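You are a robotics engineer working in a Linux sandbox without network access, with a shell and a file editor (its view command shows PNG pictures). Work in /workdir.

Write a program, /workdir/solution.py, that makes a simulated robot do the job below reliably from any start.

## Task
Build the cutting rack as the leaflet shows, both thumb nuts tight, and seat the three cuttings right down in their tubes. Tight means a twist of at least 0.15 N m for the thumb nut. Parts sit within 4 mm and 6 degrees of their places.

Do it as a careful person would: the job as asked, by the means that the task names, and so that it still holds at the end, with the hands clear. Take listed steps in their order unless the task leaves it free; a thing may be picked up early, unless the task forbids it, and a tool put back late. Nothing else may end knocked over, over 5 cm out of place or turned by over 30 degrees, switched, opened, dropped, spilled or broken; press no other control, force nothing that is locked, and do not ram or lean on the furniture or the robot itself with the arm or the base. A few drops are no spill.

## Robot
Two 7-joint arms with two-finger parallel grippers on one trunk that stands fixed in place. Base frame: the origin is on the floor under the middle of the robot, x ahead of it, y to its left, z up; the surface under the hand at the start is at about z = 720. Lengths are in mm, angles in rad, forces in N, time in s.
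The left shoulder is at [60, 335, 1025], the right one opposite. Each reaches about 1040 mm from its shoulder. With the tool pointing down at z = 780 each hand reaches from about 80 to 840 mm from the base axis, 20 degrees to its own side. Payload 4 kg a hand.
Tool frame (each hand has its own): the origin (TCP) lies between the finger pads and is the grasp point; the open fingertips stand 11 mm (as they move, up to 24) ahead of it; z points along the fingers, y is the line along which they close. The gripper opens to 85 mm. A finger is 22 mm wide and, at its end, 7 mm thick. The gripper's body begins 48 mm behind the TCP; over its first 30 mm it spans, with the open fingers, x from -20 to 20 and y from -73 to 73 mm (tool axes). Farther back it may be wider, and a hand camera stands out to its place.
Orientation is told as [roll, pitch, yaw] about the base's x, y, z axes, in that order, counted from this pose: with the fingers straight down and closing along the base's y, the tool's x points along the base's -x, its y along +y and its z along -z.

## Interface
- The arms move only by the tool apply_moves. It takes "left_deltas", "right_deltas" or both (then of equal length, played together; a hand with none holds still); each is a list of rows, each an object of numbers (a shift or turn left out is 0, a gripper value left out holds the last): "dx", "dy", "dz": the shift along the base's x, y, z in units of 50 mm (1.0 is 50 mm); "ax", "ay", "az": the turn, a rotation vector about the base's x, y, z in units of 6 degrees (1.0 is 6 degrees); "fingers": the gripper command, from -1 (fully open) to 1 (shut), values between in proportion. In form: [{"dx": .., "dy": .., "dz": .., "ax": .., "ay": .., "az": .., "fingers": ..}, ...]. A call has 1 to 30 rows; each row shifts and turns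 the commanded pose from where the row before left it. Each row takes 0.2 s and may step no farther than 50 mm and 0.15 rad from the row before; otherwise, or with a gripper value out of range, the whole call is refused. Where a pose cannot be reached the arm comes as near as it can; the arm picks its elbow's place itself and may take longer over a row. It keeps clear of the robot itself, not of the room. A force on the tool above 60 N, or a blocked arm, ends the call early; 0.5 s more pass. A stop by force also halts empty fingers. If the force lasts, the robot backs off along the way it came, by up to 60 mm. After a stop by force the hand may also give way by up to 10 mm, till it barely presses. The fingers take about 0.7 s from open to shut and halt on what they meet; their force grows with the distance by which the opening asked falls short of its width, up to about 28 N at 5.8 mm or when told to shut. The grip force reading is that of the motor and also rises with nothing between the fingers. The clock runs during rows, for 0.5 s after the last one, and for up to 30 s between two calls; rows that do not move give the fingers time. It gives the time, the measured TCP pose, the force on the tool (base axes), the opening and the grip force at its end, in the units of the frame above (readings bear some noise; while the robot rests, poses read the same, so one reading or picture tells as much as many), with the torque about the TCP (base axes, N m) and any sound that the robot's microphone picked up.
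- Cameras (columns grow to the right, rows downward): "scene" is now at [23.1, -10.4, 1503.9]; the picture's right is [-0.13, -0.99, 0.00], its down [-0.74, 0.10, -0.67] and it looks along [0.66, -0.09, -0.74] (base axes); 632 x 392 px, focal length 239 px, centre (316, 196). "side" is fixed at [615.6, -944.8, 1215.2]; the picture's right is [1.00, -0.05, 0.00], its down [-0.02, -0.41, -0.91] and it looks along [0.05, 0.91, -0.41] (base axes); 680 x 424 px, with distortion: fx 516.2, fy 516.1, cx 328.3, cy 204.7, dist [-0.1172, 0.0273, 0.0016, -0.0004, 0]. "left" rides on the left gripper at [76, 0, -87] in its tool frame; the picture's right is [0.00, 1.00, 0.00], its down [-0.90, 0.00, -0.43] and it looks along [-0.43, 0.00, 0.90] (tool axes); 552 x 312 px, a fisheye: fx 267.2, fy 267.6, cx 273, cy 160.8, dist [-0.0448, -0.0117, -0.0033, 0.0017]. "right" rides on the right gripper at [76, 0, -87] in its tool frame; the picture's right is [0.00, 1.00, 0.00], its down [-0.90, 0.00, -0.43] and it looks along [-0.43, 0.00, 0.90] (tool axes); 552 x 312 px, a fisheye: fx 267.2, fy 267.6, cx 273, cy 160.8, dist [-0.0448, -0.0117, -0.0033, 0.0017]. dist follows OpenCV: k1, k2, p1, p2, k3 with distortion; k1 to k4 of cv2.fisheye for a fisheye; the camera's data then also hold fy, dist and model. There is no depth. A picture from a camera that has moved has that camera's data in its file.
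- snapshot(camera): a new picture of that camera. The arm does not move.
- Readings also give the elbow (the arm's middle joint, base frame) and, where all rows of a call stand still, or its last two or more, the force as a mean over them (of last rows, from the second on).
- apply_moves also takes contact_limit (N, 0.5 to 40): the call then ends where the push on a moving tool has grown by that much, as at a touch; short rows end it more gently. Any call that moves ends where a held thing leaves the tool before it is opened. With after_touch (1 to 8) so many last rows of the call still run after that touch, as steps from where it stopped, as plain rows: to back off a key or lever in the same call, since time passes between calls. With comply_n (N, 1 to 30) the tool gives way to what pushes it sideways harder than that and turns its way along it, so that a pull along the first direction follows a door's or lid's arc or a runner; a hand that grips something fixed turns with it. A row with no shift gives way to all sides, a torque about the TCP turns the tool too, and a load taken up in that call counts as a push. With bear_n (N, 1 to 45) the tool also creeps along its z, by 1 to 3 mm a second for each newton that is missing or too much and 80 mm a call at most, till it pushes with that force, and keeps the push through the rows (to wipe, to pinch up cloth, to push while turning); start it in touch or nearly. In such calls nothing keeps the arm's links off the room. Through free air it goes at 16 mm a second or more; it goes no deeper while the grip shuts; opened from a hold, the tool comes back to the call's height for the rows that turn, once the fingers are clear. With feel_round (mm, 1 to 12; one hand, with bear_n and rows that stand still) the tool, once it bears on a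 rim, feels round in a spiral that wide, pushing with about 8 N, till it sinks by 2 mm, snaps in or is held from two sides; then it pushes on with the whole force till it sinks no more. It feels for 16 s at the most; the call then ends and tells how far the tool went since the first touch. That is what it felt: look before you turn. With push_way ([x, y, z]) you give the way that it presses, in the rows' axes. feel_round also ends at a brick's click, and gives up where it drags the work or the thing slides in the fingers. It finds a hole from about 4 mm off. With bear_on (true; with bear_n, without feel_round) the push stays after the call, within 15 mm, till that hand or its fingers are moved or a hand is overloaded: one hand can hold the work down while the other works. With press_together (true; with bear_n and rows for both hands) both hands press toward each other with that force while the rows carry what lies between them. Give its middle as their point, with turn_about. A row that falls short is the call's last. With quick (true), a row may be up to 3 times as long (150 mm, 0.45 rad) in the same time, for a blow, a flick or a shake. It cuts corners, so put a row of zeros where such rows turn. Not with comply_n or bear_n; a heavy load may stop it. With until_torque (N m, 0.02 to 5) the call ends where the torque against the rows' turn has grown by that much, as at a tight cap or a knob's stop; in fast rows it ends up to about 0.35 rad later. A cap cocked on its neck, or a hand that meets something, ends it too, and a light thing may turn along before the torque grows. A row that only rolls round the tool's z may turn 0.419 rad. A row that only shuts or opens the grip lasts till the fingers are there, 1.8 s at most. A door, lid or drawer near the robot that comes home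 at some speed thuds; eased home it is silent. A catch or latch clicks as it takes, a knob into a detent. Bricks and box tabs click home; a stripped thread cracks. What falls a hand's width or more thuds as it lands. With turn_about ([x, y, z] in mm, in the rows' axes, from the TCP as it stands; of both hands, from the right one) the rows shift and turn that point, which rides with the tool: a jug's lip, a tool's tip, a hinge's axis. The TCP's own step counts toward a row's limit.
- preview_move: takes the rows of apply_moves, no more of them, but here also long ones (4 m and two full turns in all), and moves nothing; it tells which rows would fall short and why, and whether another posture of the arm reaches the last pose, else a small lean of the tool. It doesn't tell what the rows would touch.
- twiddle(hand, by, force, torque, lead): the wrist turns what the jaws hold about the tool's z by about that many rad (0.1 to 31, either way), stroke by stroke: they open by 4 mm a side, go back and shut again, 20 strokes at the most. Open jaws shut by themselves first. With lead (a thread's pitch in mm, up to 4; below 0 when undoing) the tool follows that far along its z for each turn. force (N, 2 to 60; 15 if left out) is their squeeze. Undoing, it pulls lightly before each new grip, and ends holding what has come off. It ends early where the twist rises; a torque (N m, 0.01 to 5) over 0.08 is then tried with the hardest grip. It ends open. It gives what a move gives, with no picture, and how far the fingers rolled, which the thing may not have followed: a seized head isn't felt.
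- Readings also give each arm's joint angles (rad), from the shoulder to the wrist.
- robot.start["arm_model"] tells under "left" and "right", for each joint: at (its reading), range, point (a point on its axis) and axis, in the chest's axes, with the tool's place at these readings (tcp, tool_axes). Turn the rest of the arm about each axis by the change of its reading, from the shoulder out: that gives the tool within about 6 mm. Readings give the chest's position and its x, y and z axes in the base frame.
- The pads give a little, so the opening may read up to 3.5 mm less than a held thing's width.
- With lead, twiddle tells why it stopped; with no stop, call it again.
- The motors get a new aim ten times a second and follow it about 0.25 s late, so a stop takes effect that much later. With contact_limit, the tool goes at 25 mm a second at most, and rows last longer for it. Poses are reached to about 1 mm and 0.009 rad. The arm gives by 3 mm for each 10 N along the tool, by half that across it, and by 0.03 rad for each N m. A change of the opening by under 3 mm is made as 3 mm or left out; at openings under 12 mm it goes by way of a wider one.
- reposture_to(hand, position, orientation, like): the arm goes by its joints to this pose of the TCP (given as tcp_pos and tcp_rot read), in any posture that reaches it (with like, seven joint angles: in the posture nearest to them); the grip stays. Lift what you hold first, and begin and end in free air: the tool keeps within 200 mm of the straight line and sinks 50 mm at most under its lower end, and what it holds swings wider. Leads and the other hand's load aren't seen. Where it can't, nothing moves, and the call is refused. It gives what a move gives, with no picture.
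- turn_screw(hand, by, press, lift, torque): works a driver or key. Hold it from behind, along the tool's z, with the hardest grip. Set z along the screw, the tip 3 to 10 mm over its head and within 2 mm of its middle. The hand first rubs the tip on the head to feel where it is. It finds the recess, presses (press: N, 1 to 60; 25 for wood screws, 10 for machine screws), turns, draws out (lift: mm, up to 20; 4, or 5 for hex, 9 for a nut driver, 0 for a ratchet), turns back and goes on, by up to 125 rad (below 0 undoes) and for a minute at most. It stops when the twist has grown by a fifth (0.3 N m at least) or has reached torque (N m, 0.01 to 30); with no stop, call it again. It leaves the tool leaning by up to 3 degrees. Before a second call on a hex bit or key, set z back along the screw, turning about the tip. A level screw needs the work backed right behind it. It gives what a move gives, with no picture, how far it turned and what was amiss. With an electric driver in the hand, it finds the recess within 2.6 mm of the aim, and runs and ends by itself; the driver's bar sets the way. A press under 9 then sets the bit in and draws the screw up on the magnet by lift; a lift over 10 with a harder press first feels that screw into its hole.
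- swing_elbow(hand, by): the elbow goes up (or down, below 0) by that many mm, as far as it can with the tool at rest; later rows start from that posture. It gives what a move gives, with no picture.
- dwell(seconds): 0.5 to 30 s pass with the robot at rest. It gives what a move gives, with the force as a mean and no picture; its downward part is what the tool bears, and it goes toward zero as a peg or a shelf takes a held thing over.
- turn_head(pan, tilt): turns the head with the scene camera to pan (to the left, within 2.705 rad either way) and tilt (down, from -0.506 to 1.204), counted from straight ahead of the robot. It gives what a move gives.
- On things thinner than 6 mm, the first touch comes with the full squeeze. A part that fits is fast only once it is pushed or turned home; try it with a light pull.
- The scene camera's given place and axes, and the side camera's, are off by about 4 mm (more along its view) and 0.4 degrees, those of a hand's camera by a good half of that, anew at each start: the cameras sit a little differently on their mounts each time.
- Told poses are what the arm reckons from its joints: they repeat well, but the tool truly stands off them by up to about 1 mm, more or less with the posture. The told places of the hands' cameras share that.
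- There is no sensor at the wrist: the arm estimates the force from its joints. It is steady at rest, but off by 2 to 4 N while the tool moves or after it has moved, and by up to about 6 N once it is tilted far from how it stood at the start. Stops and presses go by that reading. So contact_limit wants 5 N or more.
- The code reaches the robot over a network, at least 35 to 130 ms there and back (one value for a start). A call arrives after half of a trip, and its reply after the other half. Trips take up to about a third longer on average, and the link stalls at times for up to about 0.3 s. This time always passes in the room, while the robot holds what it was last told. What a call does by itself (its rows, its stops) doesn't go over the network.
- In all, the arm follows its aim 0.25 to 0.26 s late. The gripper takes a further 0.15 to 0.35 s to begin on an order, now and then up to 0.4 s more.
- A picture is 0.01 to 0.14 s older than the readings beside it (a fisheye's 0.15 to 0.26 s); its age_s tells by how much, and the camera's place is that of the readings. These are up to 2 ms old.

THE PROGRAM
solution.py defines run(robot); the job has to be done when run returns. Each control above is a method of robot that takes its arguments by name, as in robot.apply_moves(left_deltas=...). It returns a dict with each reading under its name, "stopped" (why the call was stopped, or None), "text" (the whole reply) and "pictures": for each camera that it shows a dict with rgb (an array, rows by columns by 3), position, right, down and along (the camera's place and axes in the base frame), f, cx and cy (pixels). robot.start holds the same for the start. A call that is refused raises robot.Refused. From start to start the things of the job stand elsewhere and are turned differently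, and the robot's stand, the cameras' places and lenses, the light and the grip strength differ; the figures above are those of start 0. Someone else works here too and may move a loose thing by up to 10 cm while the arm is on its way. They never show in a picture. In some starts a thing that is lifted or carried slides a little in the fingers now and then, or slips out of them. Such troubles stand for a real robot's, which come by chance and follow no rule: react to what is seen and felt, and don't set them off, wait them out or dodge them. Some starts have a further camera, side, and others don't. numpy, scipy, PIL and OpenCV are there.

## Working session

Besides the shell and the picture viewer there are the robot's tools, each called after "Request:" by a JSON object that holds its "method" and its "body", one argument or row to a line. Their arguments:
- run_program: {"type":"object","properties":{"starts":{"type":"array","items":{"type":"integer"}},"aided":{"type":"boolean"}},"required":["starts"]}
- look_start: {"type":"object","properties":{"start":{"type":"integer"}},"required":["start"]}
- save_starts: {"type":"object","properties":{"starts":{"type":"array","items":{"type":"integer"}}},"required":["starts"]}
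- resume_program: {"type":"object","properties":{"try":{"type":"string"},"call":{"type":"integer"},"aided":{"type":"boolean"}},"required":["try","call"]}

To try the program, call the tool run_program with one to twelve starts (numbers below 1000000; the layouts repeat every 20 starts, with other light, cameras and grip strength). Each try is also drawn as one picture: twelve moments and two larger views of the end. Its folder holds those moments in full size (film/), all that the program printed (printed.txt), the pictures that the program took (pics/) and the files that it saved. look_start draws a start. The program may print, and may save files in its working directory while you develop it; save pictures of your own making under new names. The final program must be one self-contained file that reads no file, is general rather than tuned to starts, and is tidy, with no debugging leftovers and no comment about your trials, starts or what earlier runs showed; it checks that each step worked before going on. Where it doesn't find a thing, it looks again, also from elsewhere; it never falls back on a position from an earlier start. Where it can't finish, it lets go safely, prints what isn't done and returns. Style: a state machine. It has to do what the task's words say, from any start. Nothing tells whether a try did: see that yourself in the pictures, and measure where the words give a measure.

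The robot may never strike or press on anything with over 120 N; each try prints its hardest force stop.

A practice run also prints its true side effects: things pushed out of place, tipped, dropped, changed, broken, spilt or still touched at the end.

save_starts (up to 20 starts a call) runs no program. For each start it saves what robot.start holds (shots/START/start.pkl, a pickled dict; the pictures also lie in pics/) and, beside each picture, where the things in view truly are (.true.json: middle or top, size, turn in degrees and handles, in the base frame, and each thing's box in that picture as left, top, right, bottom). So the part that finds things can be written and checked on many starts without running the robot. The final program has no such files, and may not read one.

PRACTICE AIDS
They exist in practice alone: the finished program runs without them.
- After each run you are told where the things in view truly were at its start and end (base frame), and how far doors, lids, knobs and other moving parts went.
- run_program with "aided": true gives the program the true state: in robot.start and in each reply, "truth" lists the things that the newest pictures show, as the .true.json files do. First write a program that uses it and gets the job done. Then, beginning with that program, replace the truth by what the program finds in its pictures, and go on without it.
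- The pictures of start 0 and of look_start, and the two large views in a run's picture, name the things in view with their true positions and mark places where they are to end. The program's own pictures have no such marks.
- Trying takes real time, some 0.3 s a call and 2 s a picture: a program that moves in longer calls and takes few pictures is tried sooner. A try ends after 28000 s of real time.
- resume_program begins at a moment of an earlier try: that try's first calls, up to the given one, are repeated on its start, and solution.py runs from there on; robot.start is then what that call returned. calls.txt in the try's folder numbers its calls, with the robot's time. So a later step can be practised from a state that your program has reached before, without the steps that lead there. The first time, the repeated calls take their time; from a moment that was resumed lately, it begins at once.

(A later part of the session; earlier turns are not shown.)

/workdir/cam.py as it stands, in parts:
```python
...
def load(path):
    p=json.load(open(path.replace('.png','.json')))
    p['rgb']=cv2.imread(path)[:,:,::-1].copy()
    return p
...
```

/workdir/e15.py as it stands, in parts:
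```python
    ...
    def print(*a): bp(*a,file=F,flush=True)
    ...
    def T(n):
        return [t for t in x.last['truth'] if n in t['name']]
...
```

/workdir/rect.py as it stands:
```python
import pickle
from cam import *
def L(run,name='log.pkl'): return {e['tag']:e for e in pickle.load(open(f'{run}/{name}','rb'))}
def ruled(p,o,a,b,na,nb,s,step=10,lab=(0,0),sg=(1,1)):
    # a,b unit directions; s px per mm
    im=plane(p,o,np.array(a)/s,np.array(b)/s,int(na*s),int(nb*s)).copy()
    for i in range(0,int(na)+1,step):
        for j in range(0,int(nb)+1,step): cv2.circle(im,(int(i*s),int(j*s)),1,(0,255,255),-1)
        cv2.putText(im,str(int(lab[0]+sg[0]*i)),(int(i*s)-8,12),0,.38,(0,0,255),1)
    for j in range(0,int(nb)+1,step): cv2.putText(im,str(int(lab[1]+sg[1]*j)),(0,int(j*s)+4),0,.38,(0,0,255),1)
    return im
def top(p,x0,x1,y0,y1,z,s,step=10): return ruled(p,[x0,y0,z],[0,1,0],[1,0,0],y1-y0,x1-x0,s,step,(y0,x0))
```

View /workdir/v/a.png

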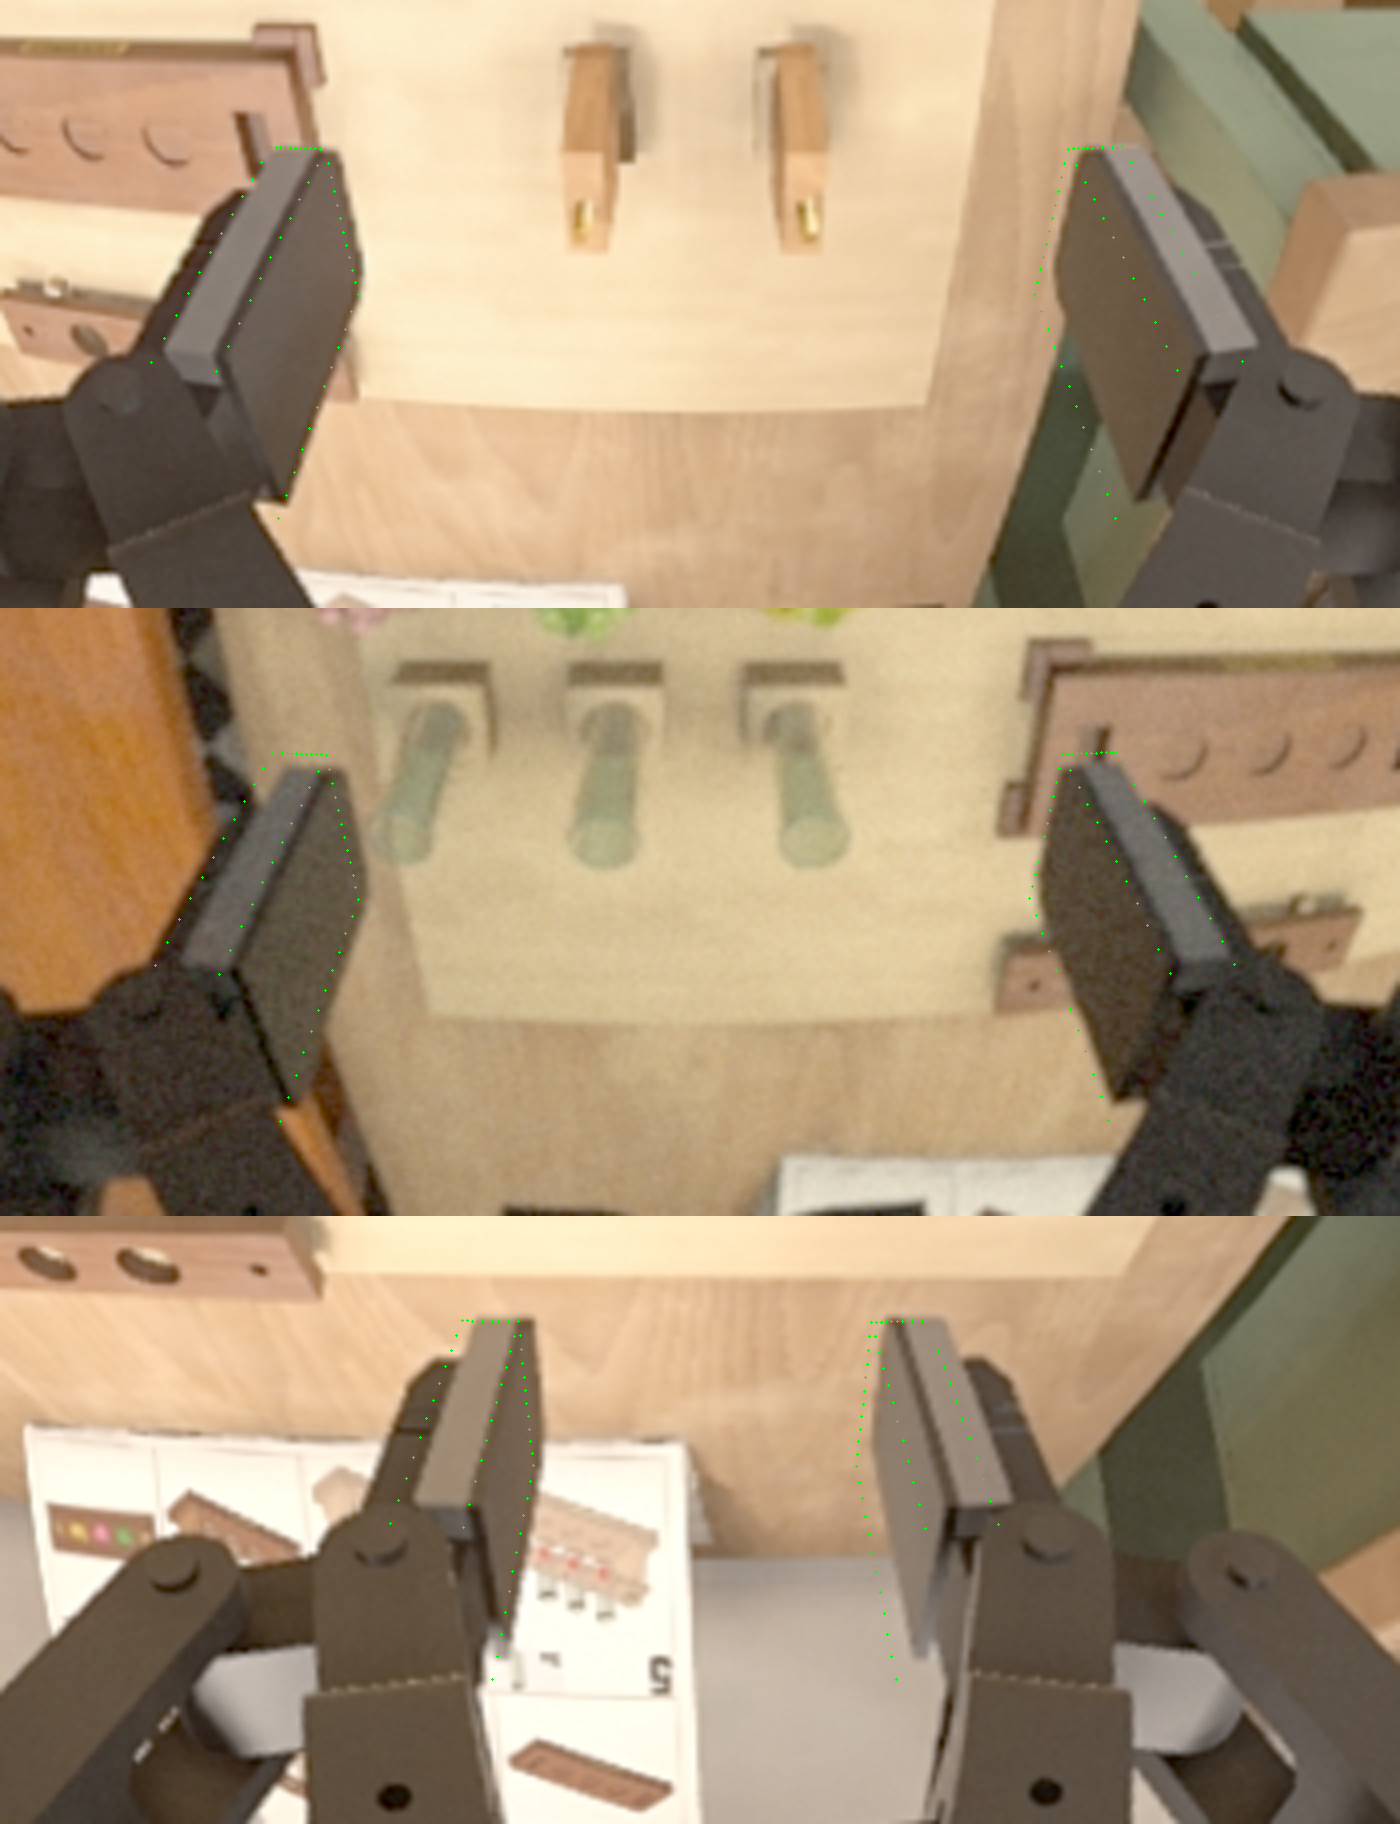

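```bash
cd /workdir; cat > f2.py <<'EOF'
from rect import *
from scipy.spatial.transform import Rotation as Rot
import pickle
R0=np.diag([-1.,1,-1])
def fk(m,q):
    R=np.array(m['tool_axes']).T; t=np.array(m['tcp'],float)
    for i in range(6,-1,-1):
        Q=Rot.from_rotvec(np.array(m['axis'][i])*(q[i]-m['at'][i])).as_matrix(); p=np.array(m['point'][i])
        R=Q@R; t=p+Q@(t-p)
    return R,t
for s in (10,11,14):
  am=pickle.load(open(f'shots/{s}/start.pkl','rb'))['arm_model']
  for h in('left','right'):
    A=[]
    for tag,e in L(f'runs/017_start{s}').items():
        if e['cam']!=h: continue
        p=e['pic']; R=Rot.from_euler('xyz',e['st'][h+'_tcp_rot']).as_matrix()@R0; t=np.array(e['st'][h+'_tcp_pos'])
        C=np.c_[p['right'],p['down'],p['along']]
        Rk,tk=fk(am[h],e['st'][h+'_joint angles']); ch=np.array(e['st']['chest axes']).T; Rk=ch@Rk; tk=ch@tk+e['st']['chest position']
        N=np.array([[0,1,0],[-.9026,0,-.4305],[-.4305,0,.9026]]).T
        A.append(np.r_[(p['position']-t)@R,np.degrees(Rot.from_matrix(R.T@C@N.T).as_rotvec()),(p['position']-tk)@Rk,np.degrees(Rot.from_matrix(Rk.T@C@N.T).as_rotvec())])
    A=np.array(A); print(s,h,len(A),np.round(A.mean(0),2),'\n     sd',np.round(A.std(0),2))
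print(e['st']['text'][:1500])
EOF
python3 f2.py
```

```text
10 left 16 [ 7.600e+01 -9.000e-02 -8.669e+01  2.000e-02  4.000e-02 -2.000e-02
  7.599e+01 -6.000e-02 -8.676e+01  2.000e-02  4.000e-02 -0.000e+00] 
     sd [0.33 0.14 0.18 0.04 0.03 0.03 0.44 0.45 0.34 0.05 0.06 0.04]
10 right 44 [ 7.573e+01  1.200e-01 -8.738e+01  1.000e-02  2.000e-02 -2.000e-02
  7.584e+01  2.200e-01 -8.747e+01 -1.000e-02  2.000e-02 -3.000e-02] 
     sd [0.57 0.42 0.45 0.06 0.05 0.03 0.87 0.63 0.65 0.07 0.06 0.06]
11 left 16 [ 7.597e+01  2.400e-01 -8.655e+01 -6.000e-02 -2.000e-02  4.000e-02
  7.591e+01  1.100e-01 -8.651e+01 -5.000e-02 -2.000e-02  5.000e-02] 
     sd [0.16 0.31 0.2  0.05 0.04 0.03 0.35 0.36 0.34 0.05 0.05 0.06]
11 right 44 [ 7.600e+01  3.000e-02 -8.798e+01 -3.000e-02  2.000e-02  5.000e-02
  7.601e+01  7.000e-02 -8.801e+01 -2.000e-02  1.000e-02  4.000e-02] 
     sd [0.53 0.28 0.38 0.05 0.07 0.04 0.63 0.44 0.5  0.06 0.07 0.05]
14 left 16 [ 7.565e+01 -7.000e-02 -8.638e+01  0.000e+00 -5.000e-02  6.000e-02
  7.571e+01 -1.100e-01 -8.640e+01 -1.000e-02 -5.000e-02  7.000e-02] 
     sd [0.27 0.17 0.19 0.03 0.03 0.02 0.48 0.39 0.33 0.03 0.06 0.06]
14 right 44 [ 7.606e+01  1.000e-01 -8.766e+01 -3.000e-02  2.000e-02  4.000e-02
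  7.611e+01 -1.800e-01 -8.762e+01 -2.000e-02  2.000e-02  3.000e-02] 
     sd [0.76 0.57 0.53 0.04 0.05 0.03 0.75 0.89 0.51 0.05 0.06 0.05]
taken
```

```bash
cd /workdir && ls && cat cam.py rect.py vl.py explib.py && cat e15.py
```

```text
anom.py
cam.py
e1.py
e10.py
e11.py
e12.py
e13.py
e14.py
e15.py
e2.py
e3.py
e4.py
e5.py
e6.py
e7.py
e8.py
e9.py
explib.py
f1.py
f2.py
mk.sh
pics
rect.py
runs
shots
solution.py
start0
v
vl.py
import numpy as np, cv2, json
def load(path):
    p=json.load(open(path.replace('.png','.json')))
    p['rgb']=cv2.imread(path)[:,:,::-1].copy()
    return p
def project(p,P):
    P=np.asarray(P,float)
    d=P-np.asarray(p['position'])
    x=d@np.asarray(p['right']);y=d@np.asarray(p['down']);z=d@np.asarray(p['along'])
    f=p['f'];fy=p.get('fy',f);k=p.get('dist');m=p.get('model')
    if m=='fisheye':
        r=np.hypot(x,y);t=np.arctan2(r,z);t2=t*t
        td=t*(1+t2*(k[0]+t2*(k[1]+t2*(k[2]+t2*k[3]))));s=td/np.maximum(r,1e-9)
        u,v=x*s,y*s
    else:
        z=np.maximum(z,1e-6);u,v=x/z,y/z
        if k is not None:
            r2=u*u+v*v;g=1+r2*(k[0]+r2*(k[1]+r2*k[4]))
            u,v=u*g+2*k[2]*u*v+k[3]*(r2+2*u*u),v*g+k[2]*(r2+2*v*v)+2*k[3]*u*v
    return np.stack([p['cx']+f*u,p['cy']+fy*v],-1)
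def plane(p,o,a,b,na,nb):
    A,B=np.meshgrid(np.arange(na),np.arange(nb))
    P=np.asarray(o,float)+A[...,None]*np.asarray(a,float)+B[...,None]*np.asarray(b,float)
    uv=project(p,P).astype(np.float32)
    return cv2.remap(p['rgb'],uv[...,0],uv[...,1],cv2.INTER_CUBIC)
def save(n,im): cv2.imwrite(n,np.ascontiguousarray(im[...,::-1]) if im.ndim==3 else im)
def grid(ims,nc):
    h=max(i.shape[0] for i in ims);w=max(i.shape[1] for i in ims)
    nr=(len(ims)+nc-1)//nc
    G=np.zeros((nr*h,nc*w,3),np.uint8)
    for k,i in enumerate(ims):
        if i.ndim==2: i=np.dstack([i]*3)
        G[(k//nc)*h:(k//nc)*h+i.shape[0],(k%nc)*w:(k%nc)*w+i.shape[1]]=i
    return G
import pickle
from cam import *
def L(run,name='log.pkl'): return {e['tag']:e for e in pickle.load(open(f'{run}/{name}','rb'))}
def ruled(p,o,a,b,na,nb,s,step=10,lab=(0,0),sg=(1,1)):
    # a,b unit directions; s px per mm
    im=plane(p,o,np.array(a)/s,np.array(b)/s,int(na*s),int(nb*s)).copy()
    for i in range(0,int(na)+1,step):
        for j in range(0,int(nb)+1,step): cv2.circle(im,(int(i*s),int(j*s)),1,(0,255,255),-1)
        cv2.putText(im,str(int(lab[0]+sg[0]*i)),(int(i*s)-8,12),0,.38,(0,0,255),1)
    for j in range(0,int(nb)+1,step): cv2.putText(im,str(int(lab[1]+sg[1]*j)),(0,int(j*s)+4),0,.38,(0,0,255),1)
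    return im
def top(p,x0,x1,y0,y1,z,s,step=10): return ruled(p,[x0,y0,z],[0,1,0],[1,0,0],y1-y0,x1-x0,s,step,(y0,x0))
import sys,pickle
from cam import *
def show(run,tags,out,sc=1.7,nc=2,name='log.pkl'):
    L=pickle.load(open(f'{run}/{name}','rb'))
    ims=[]
    for e in L:
        if tags and e['tag'] not in tags: continue
        im=cv2.resize(e['pic']['rgb'],None,fx=sc,fy=sc,interpolation=cv2.INTER_CUBIC)
        cv2.putText(im,e['tag'],(5,20),0,.7,(0,255,255),2); ims.append(im)
    save(out,grid(ims,nc))
if __name__=='__main__':
    show(sys.argv[1],sys.argv[4:],'v/a.png',float(sys.argv[2]),int(sys.argv[3]))
import numpy as np, pickle, time
from scipy.spatial.transform import Rotation as Rot
R0=np.diag([-1.,1,-1])
def rpy(r): return Rot.from_euler('xyz',r)
class X:
    def __init__(s,robot):
        s.r=robot; s.last=robot.start; s.log=[]
    def pose(s,h): return np.array(s.last[h+'_tcp_pos'],float), rpy(s.last[h+'_tcp_rot'])
    def rows(s,h,p,r=(0,0,0),step=45,f=None,nmin=1):
        p0,r0=s.pose(h)
        d=np.array(p,float)-p0; w=(rpy(r)*r0.inv()).as_rotvec()
        n=max(nmin,int(np.ceil(max(np.linalg.norm(d)/step,np.linalg.norm(w)/0.14))))
        row=dict(zip(('dx','dy','dz','ax','ay','az'),map(float,np.r_[d/50,w/np.radians(6)]/n)))
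        if f is not None: row['fingers']=f
        return [dict(row) for _ in range(n)]
    def go(s,h,p,r=(0,0,0),step=45,f=None,still=1,**kw):
        rows=s.rows(h,p,r,step,f)+[{} for _ in range(still)]
        return s.call('apply_moves',**{h+'_deltas':rows},**kw)
    def call(s,name,**kw):
        t=time.time()
        o=getattr(s.r,name)(**kw); s.last={**s.last,**o}; s.o=o
        return o
    def show(s,h,tag=''):
        o=s.last
        print(tag,'t',o['time'],h,o[h+'_tcp_pos'],o[h+'_tcp_rot'],'F',o[h+'_contact_force'],'T',o[h+'_torque'],'w',o[h+'_gripper_width'],o[h+'_grip_force'],'stop',(o.get('stopped') or '')[:60])
    def snap(s,c,tag):
        o=s.call('snapshot',camera=c)
        s.log.append(dict(tag=tag,cam=c,pic=o['pictures'][c],st={k:v for k,v in s.last.items() if k not in('pictures','arm_model')}))
    def dump(s,n='log.pkl'): pickle.dump(s.log,open(n,'wb'))
    def truth(s,*names):
        for t in s.last.get('truth',[]) if isinstance(s.last.get('truth'),list) else s.last.get('truth',{}).get('things',[]):
            if any(n in t['name'] for n in names): print('    TRUE',t['name'],t['centre'],t.get('yaw'),t.get('tilt'),t.get('foot_top_z'))
    def grip(s,h,w):
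        return s.call('apply_moves',**{h+'_deltas':[{'fingers':float(np.clip(1-2*w/85,-1,1))}]})
    def rel(s,h,d,n=1,still=1,**kw):
        rows=[dict(dx=d[0]/50/n,dy=d[1]/50/n,dz=d[2]/50/n) for _ in range(n)]+[{} for _ in range(still)]
        return s.call('apply_moves',**{h+'_deltas':rows},**kw)
    def extra(s):
        for l in s.o['text'].split('\n'):
            if not l.startswith(('left_','right_','time','chest','head','left joints','right joints')): print('    |',l[:300])
    def fine(s,h,p,r,tol=.35,n=3,**kw):
        s.go(h,p,r,**kw)
        for i in range(n):
            p0,r0=s.pose(h)
            if np.linalg.norm(p0-p)<tol and (rpy(r)*r0.inv()).magnitude()<.004: break
            s.go(h,p,r)
def E(pitch=0,roll=0,yaw=0):
    return (Rot.from_euler('x',roll)*Rot.from_euler('y',pitch)*Rot.from_euler('z',yaw)).as_euler('xyz')
def run(robot):
    global print
    F=open('log.txt','w'); bp=print
    def print(*a): bp(*a,file=F,flush=True)
    x=X(robot); known={}
    def T(n):
        return [t for t in x.last['truth'] if n in t['name']]
    def near(n,p):
        c=T(n)
        return min(c,key=lambda t:np.linalg.norm(np.array(t['centre'][:2])-p[:2])) if c else None
    def P(tag,h,n,p):
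        t=near(n,np.array(p,float)); q=x.pose(h)[0]
        print(f"{x.last['time']:.0f}",tag,'w',x.last[h+'_gripper_width'],None if t is None else (t['centre'],np.round(np.array(t['centre'])-q,1).tolist(),t['yaw'],t['tilt']),(x.last.get('stopped') or '')[:70])
        return t
    def job(tag,h,n,p0,r,off,w,lift,p1,hover,back,z0=None,wopen=None):
        """p0: where it stood; off: TCP from the part's middle"""
        off=np.array(off,float); p0=np.array(p0,float); back=np.array(back,float)
        for k in range(3):
            x.go(h,p0+off+back+[0,0,40],r,f=1-2*w/85); x.snap(h,f'{tag}_{k}far'); t=P(tag+' far',h,n,p0)
            if t is None or t['tilt']>20: x.go(h,p0+[-30,0,150],r); x.snap(h,f'{tag}_{k}lost'); P(tag+' lost',h,n,p0); return False
            p0=np.array(t['centre'],float)
            x.go(h,p0+off+back,r); x.snap(h,f'{tag}_{k}near'); t=P(tag+' near',h,n,p0)
            if np.linalg.norm(p0-t['centre'])>3: p0=np.array(t['centre'],float); continue
            x.fine(h,p0+off,r,n=1,step=20); t=P(tag+' at',h,n,p0)
            if np.linalg.norm(p0-t['centre'])>3: x.rel(h,back,2); p0=np.array(t['centre'],float); continue
            x.grip(h,0); P(tag+' grip',h,n,p0)
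            x.rel(h,[0,0,lift],4); x.snap(h,f'{tag}_{k}lift'); t=P(tag+' lift',h,n,p0)
            if x.last[h+'_gripper_width']<5 or x.last[h+'_grip_force']<10 or t['centre'][2]<p0[2]+lift/2: p0=np.array(t['centre'],float); continue
            q=np.array(p1)+off
            x.go(h,[q[0],q[1],max(q[2]+hover,x.pose(h)[0][2])],r)
            x.fine(h,q+[0,0,hover],r,n=1); x.snap(h,f'{tag}_{k}hover'); t=P(tag+' hover',h,n,p1)
            if x.last[h+'_gripper_width']<5 or t is None or t['centre'][2]<p1[2]+hover/2:
                if t is None: return False
                p0=np.array(t['centre'],float); continue
            d=np.array(p1)-t['centre']; d[2]=0
            if 'nut' in n:
                u=near('upright',np.array(p1,float)); d[:2]=np.array(u['centre'][:2])-t['centre'][:2]
            if t['tilt']>3 and 'rooting' in n:
                a=np.arcsin(np.clip((np.array(t['centre'])-x.pose(h)[0]+off)[0]/46,-1,1)); x.go(h,x.pose(h)[0],E(-.3+a)); x.snap(h,f'{tag}_{k}straight'); t=P(tag+' straight',h,n,p1); d=np.array(p1)-t['centre']; d[2]=0
            if np.linalg.norm(d)>.9: x.rel(h,d)
            x.rel(h,[0,0,-hover-6],min(28,int(hover/2.5)),0,contact_limit=6); t=P(tag+' touch',h,n,p1)
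            if t['centre'][2]>p1[2]+1.5 and n in('nut','upright'):
                x.call('apply_moves',**{h+'_deltas':[{},{}]},bear_n=8,feel_round=3,push_way=[0,0,-1]); P(tag+' feel',h,n,p1); x.extra()
            x.grip(h,wopen or w); x.rel(h,back,2); x.snap(h,f'{tag}_{k}done'); t=P(tag+' done',h,n,p1)
            return t is not None and abs(t['centre'][2]-p1[2])<3
        return False
    x.call('reposture_to',hand='right',position=[520,-340,1010],orientation=[0,0,0],like=[-.65,.66,-1.15,1.47,.6,1.4,2.6]); print(x.last['time'],x.last['right_joint angles'],x.last['right_elbow'])
    x.go('right',[560,-330,1010]); x.go('left',[560,200,1010]); x.snap('right','ovR'); x.snap('left','ovL'); x.snap('scene','ovS')
    x.go('right',[480,-420,1010])
    ok=True
    for k,(y0,y1) in enumerate(((160,-165),(235,15))):
        ok&=job(f'up{k}','left','upright',[703,y0,777],E(-.55),[-6,0,18],42,62,[718,y1,783],22,[-22,0,45])
        x.rel('left',[0,0,40])
    x.go('left',[500,350,980])
    x.go('right',[700,-200,920],E(-.3,0,-1.5708))
    if ok: ok&=job('rail','right','rail',[848,-75,749],E(-.31,0,-1.5708),[-5.3,-24.3,14.5],55,105,[718,-75,815],24,[-15,0,48])
    x.go('right',[650,-300,950],(0,0,0))
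    job('nut0','left','nut',[608,160,739],E(-.1,-.04),[-1.5,.5,21],42,115,[718,15,833] if ok else [640,30,739],12,[0,0,40],wopen=34)
    x.go('left',[500,350,980])
    x.go('right',[560,50,930],E(-.2,0,-1.2))
    az=.8; R=Rot.from_euler('z',az)*Rot.from_euler('y',-.25)*Rot.from_euler('z',-np.pi)
    job('nut1','right','nut',[608,235,739],R.as_euler('xyz'),[-2.3,-2.4,20.5],42,115,[718,-165,833] if ok else [640,-130,739],12,[-7,-7,40],wopen=34)
    x.go('right',[650,-250,950],E(-.3,0,-1.2))
    if ok:
        for k,(y0,y1) in enumerate(((-290,-29),(-359,-75),(-428,-121))):
            job(f'tube{k}','right','rooting',[698,y0,778],E(-.3),[-5,0,56],38,105,[718,y1,793],84,[-12,0,38],wopen=36)
            x.rel('right',[0,0,30])
    if ok:
        h='right'
        x.go(h,[640,-300,950],E(-.3,0,-1.5)); x.go(h,[640,-300,930],E(-.8,0,-3.1415))
        for n,c,y1 in (('ivy',[612,-363,779],-29),('nerve',[613,-432,775],-75),('peper',[615,-296,780],-121)):
            c=np.array(c,float); a=np.array([613,{'ivy':-364,'nerve':-433,'peper':-295}[n],779.])
            off=a+[-17,0,16]-c
            x.go(h,[590,c[1],880],E(-1.4,0,-3.1415))
            job(n,h,n,c,E(-1.4,0,-3.1415),off,39,110,np.array([718,y1,839])+c-a,57,[-42,0,10],wopen=36)
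            x.go(h,[620,-200,900],E(-1.4,0,-3.1415))
    x.dump()
```

```bash
cd /workdir && cat f1.py f2.py && ls runs && ls runs/017_start4 && cat shots/0/pics/*right*.true.json | head -c 6000
```

```text
from rect import *
from scipy.spatial.transform import Rotation as Rot
R0=np.diag([-1.,1,-1])
ims=[]
for run,tag in (('runs/017_start10','ovL'),('runs/017_start11','ovR'),('runs/017_start10','up0_0far'),('runs/017_start14','nut0_0far')):
    e=L(run)[tag]; p=e['pic']; h=e['cam']
    R=Rot.from_euler('xyz',e['st'][h+'_tcp_rot']).as_matrix()@R0; t=np.array(e['st'][h+'_tcp_pos'])
    print({k:v for k,v in p.items() if k!='rgb'}, (np.array(p['position'])-t)@R, np.array(p['along'])@R, e['st'][h+'_gripper_width'])
    s=4
    im=(255*(p['rgb'][160:312,100:450]/255.)**.55).astype(np.uint8)
    im=cv2.resize(im,None,fx=s,fy=s,interpolation=cv2.INTER_CUBIC)
    w=e['st'][h+'_gripper_width']/2; z=11 if w>40 else 22
    for sg in(-1,1):
        for a,b in (((11,w,z),(11,w+7,z)),((11,w,z),(-11,w,z)),((-11,w,z),(-11,w,z-37)),((11,w+7,z),(11,w+7,z-37)),((11,w,z),(11,w,z-37))):
            P=np.linspace(a,b,12)*[1,sg,1]
            for u in project(p,P@R.T+t): cv2.circle(im,(int((u[0]-100+.5)*s),int((u[1]-160+.5)*s)),1,(0,255,0),-1)
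    ims.append(im)
save('v/a.png',grid(ims[:3],1))
from rect import *
from scipy.spatial.transform import Rotation as Rot
import pickle
R0=np.diag([-1.,1,-1])
def fk(m,q):
    R=np.array(m['tool_axes']).T; t=np.array(m['tcp'],float)
    for i in range(6,-1,-1):
        Q=Rot.from_rotvec(np.array(m['axis'][i])*(q[i]-m['at'][i])).as_matrix(); p=np.array(m['point'][i])
        R=Q@R; t=p+Q@(t-p)
    return R,t
for s in (10,11,14):
  am=pickle.load(open(f'shots/{s}/start.pkl','rb'))['arm_model']
  for h in('left','right'):
    A=[]
    for tag,e in L(f'runs/017_start{s}').items():
        if e['cam']!=h: continue
        p=e['pic']; R=Rot.from_euler('xyz',e['st'][h+'_tcp_rot']).as_matrix()@R0; t=np.array(e['st'][h+'_tcp_pos'])
        C=np.c_[p['right'],p['down'],p['along']]
        Rk,tk=fk(am[h],e['st'][h+'_joint angles']); ch=np.array(e['st']['chest axes']).T; Rk=ch@Rk; tk=ch@tk+e['st']['chest position']
        N=np.array([[0,1,0],[-.9026,0,-.4305],[-.4305,0,.9026]]).T
        A.append(np.r_[(p['position']-t)@R,np.degrees(Rot.from_matrix(R.T@C@N.T).as_rotvec()),(p['position']-tk)@Rk,np.degrees(Rot.from_matrix(Rk.T@C@N.T).as_rotvec())])
    A=np.array(A); print(s,h,len(A),np.round(A.mean(0),2),'\n     sd',np.round(A.std(0),2))
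print(e['st']['text'][:1500])
002_start2
003_start0
004_start0
005_start0
006_start0
007_start0
008_start0
009_start0
010_start0
011_start0
012_start0
013_start0
014_start0
015_start0
016_start1
016_start2
016_start3
016_start4
017_start10
017_start11
017_start12
017_start13
017_start14
017_start15
017_start4
017_start5
017_start6
017_start7
017_start8
017_start9
calls.txt
film
film.png
log.pkl
log.txt
pics
printed.txt
solution.py
{"time_s": 0.0, "things": [{"name": "rack upright", "centre": [703.0, 235.0, 777.0], "size": [14.0, 64.0, 91.0], "yaw": -90.0, "tilt": 0, "foot_top_z": [732.0, 823.0], "box": [509, 180, 533, 220]}, {"name": "rack upright", "centre": [703.0, 160.0, 777.0], "size": [14.0, 64.0, 91.0], "yaw": -90.0, "tilt": 0, "foot_top_z": [732.0, 823.0], "box": [489, 183, 520, 225]}, {"name": "tube rail", "centre": [848.0, -75.0, 749.0], "size": [212.0, 42.0, 10.0], "yaw": -90.0, "tilt": 0, "foot_top_z": [744.0, 754.0], "box": [346, 250, 443, 281]}, {"name": "rooting tube", "centre": [698.0, -290.0, 778.0], "size": [24.0, 24.0, 92.0], "yaw": -90.0, "tilt": 0, "foot_top_z": [732.0, 824.0], "box": [288, 206, 310, 253]}, {"name": "rooting tube", "centre": [698.0, -359.0, 778.0], "size": [24.0, 24.0, 92.0], "yaw": -90.0, "tilt": 0, "foot_top_z": [732.0, 824.0], "box": [234, 208, 258, 254]}, {"name": "rooting tube", "centre": [698.0, -428.0, 778.0], "size": [24.0, 24.0, 92.0], "yaw": -90.0, "tilt": 0, "foot_top_z": [732.0, 824.0], "box": [182, 206, 214, 253]}, {"name": "ivy cutting", "centre": [612.0, -363.0, 779.0], "size": [38.0, 34.0, 91.0], "yaw": -90.0, "tilt": 0, "foot_top_z": [733.0, 824.0], "box": [222, 162, 256, 200]}, {"name": "nerve plant cutting", "centre": [613.0, -432.0, 775.0], "size": [37.0, 31.0, 85.0], "yaw": -90.0, "tilt": 0, "foot_top_z": [733.0,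 818.0], "box": [166, 162, 197, 197]}, {"name": "peperomia cutting", "centre": [615.0, -296.0, 780.0], "size": [40.0, 30.0, 94.0], "yaw": -90.0, "tilt": 0, "foot_top_z": [733.0, 827.0], "box": [281, 162, 315, 196]}, {"name": "thumb nut", "centre": [608.0, 235.0, 739.0], "size": [24.0, 24.0, 15.0], "yaw": -90.0, "tilt": 0, "foot_top_z": [732.0, 747.0], "box": [520, 150, 528, 163]}, {"name": "thumb nut", "centre": [608.0, 160.0, 739.0], "size": [24.0, 24.0, 15.0], "yaw": -90.0, "tilt": 0, "foot_top_z": [732.0, 747.0], "box": [505, 149, 514, 163]}, {"name": "cutting rack base", "centre": [718.0, -75.0, 742.0], "size": [224.0, 80.0, 20.0], "yaw": -90.0, "tilt": 0, "foot_top_z": [732.0, 752.0], "box": [353, 187, 469, 239]}, {"name": "cutting rack board", "centre": [728.0, -75.0, 749.0], "size": [780.0, 320.0, 59.0], "yaw": -90.0, "tilt": 0, "foot_top_z": [720.0, 779.0], "box": [172, 123, 538, 277]}]}
```

View /workdir/start0/pics/000_scene.png

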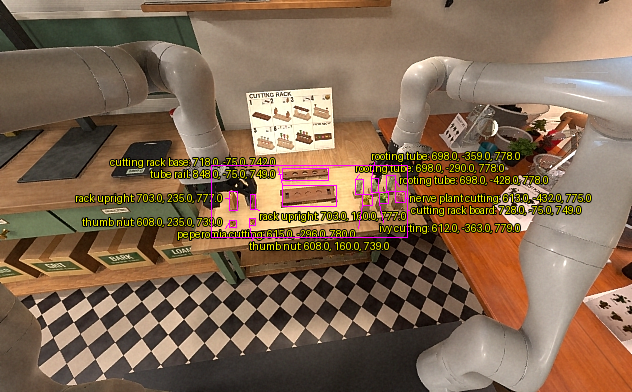

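```bash
cd /workdir && python3 vl.py runs/017_start10 1.5 2 ovR ovL ovS up0_0far up0_0near up0_0hover
```

```text
(no output)
```

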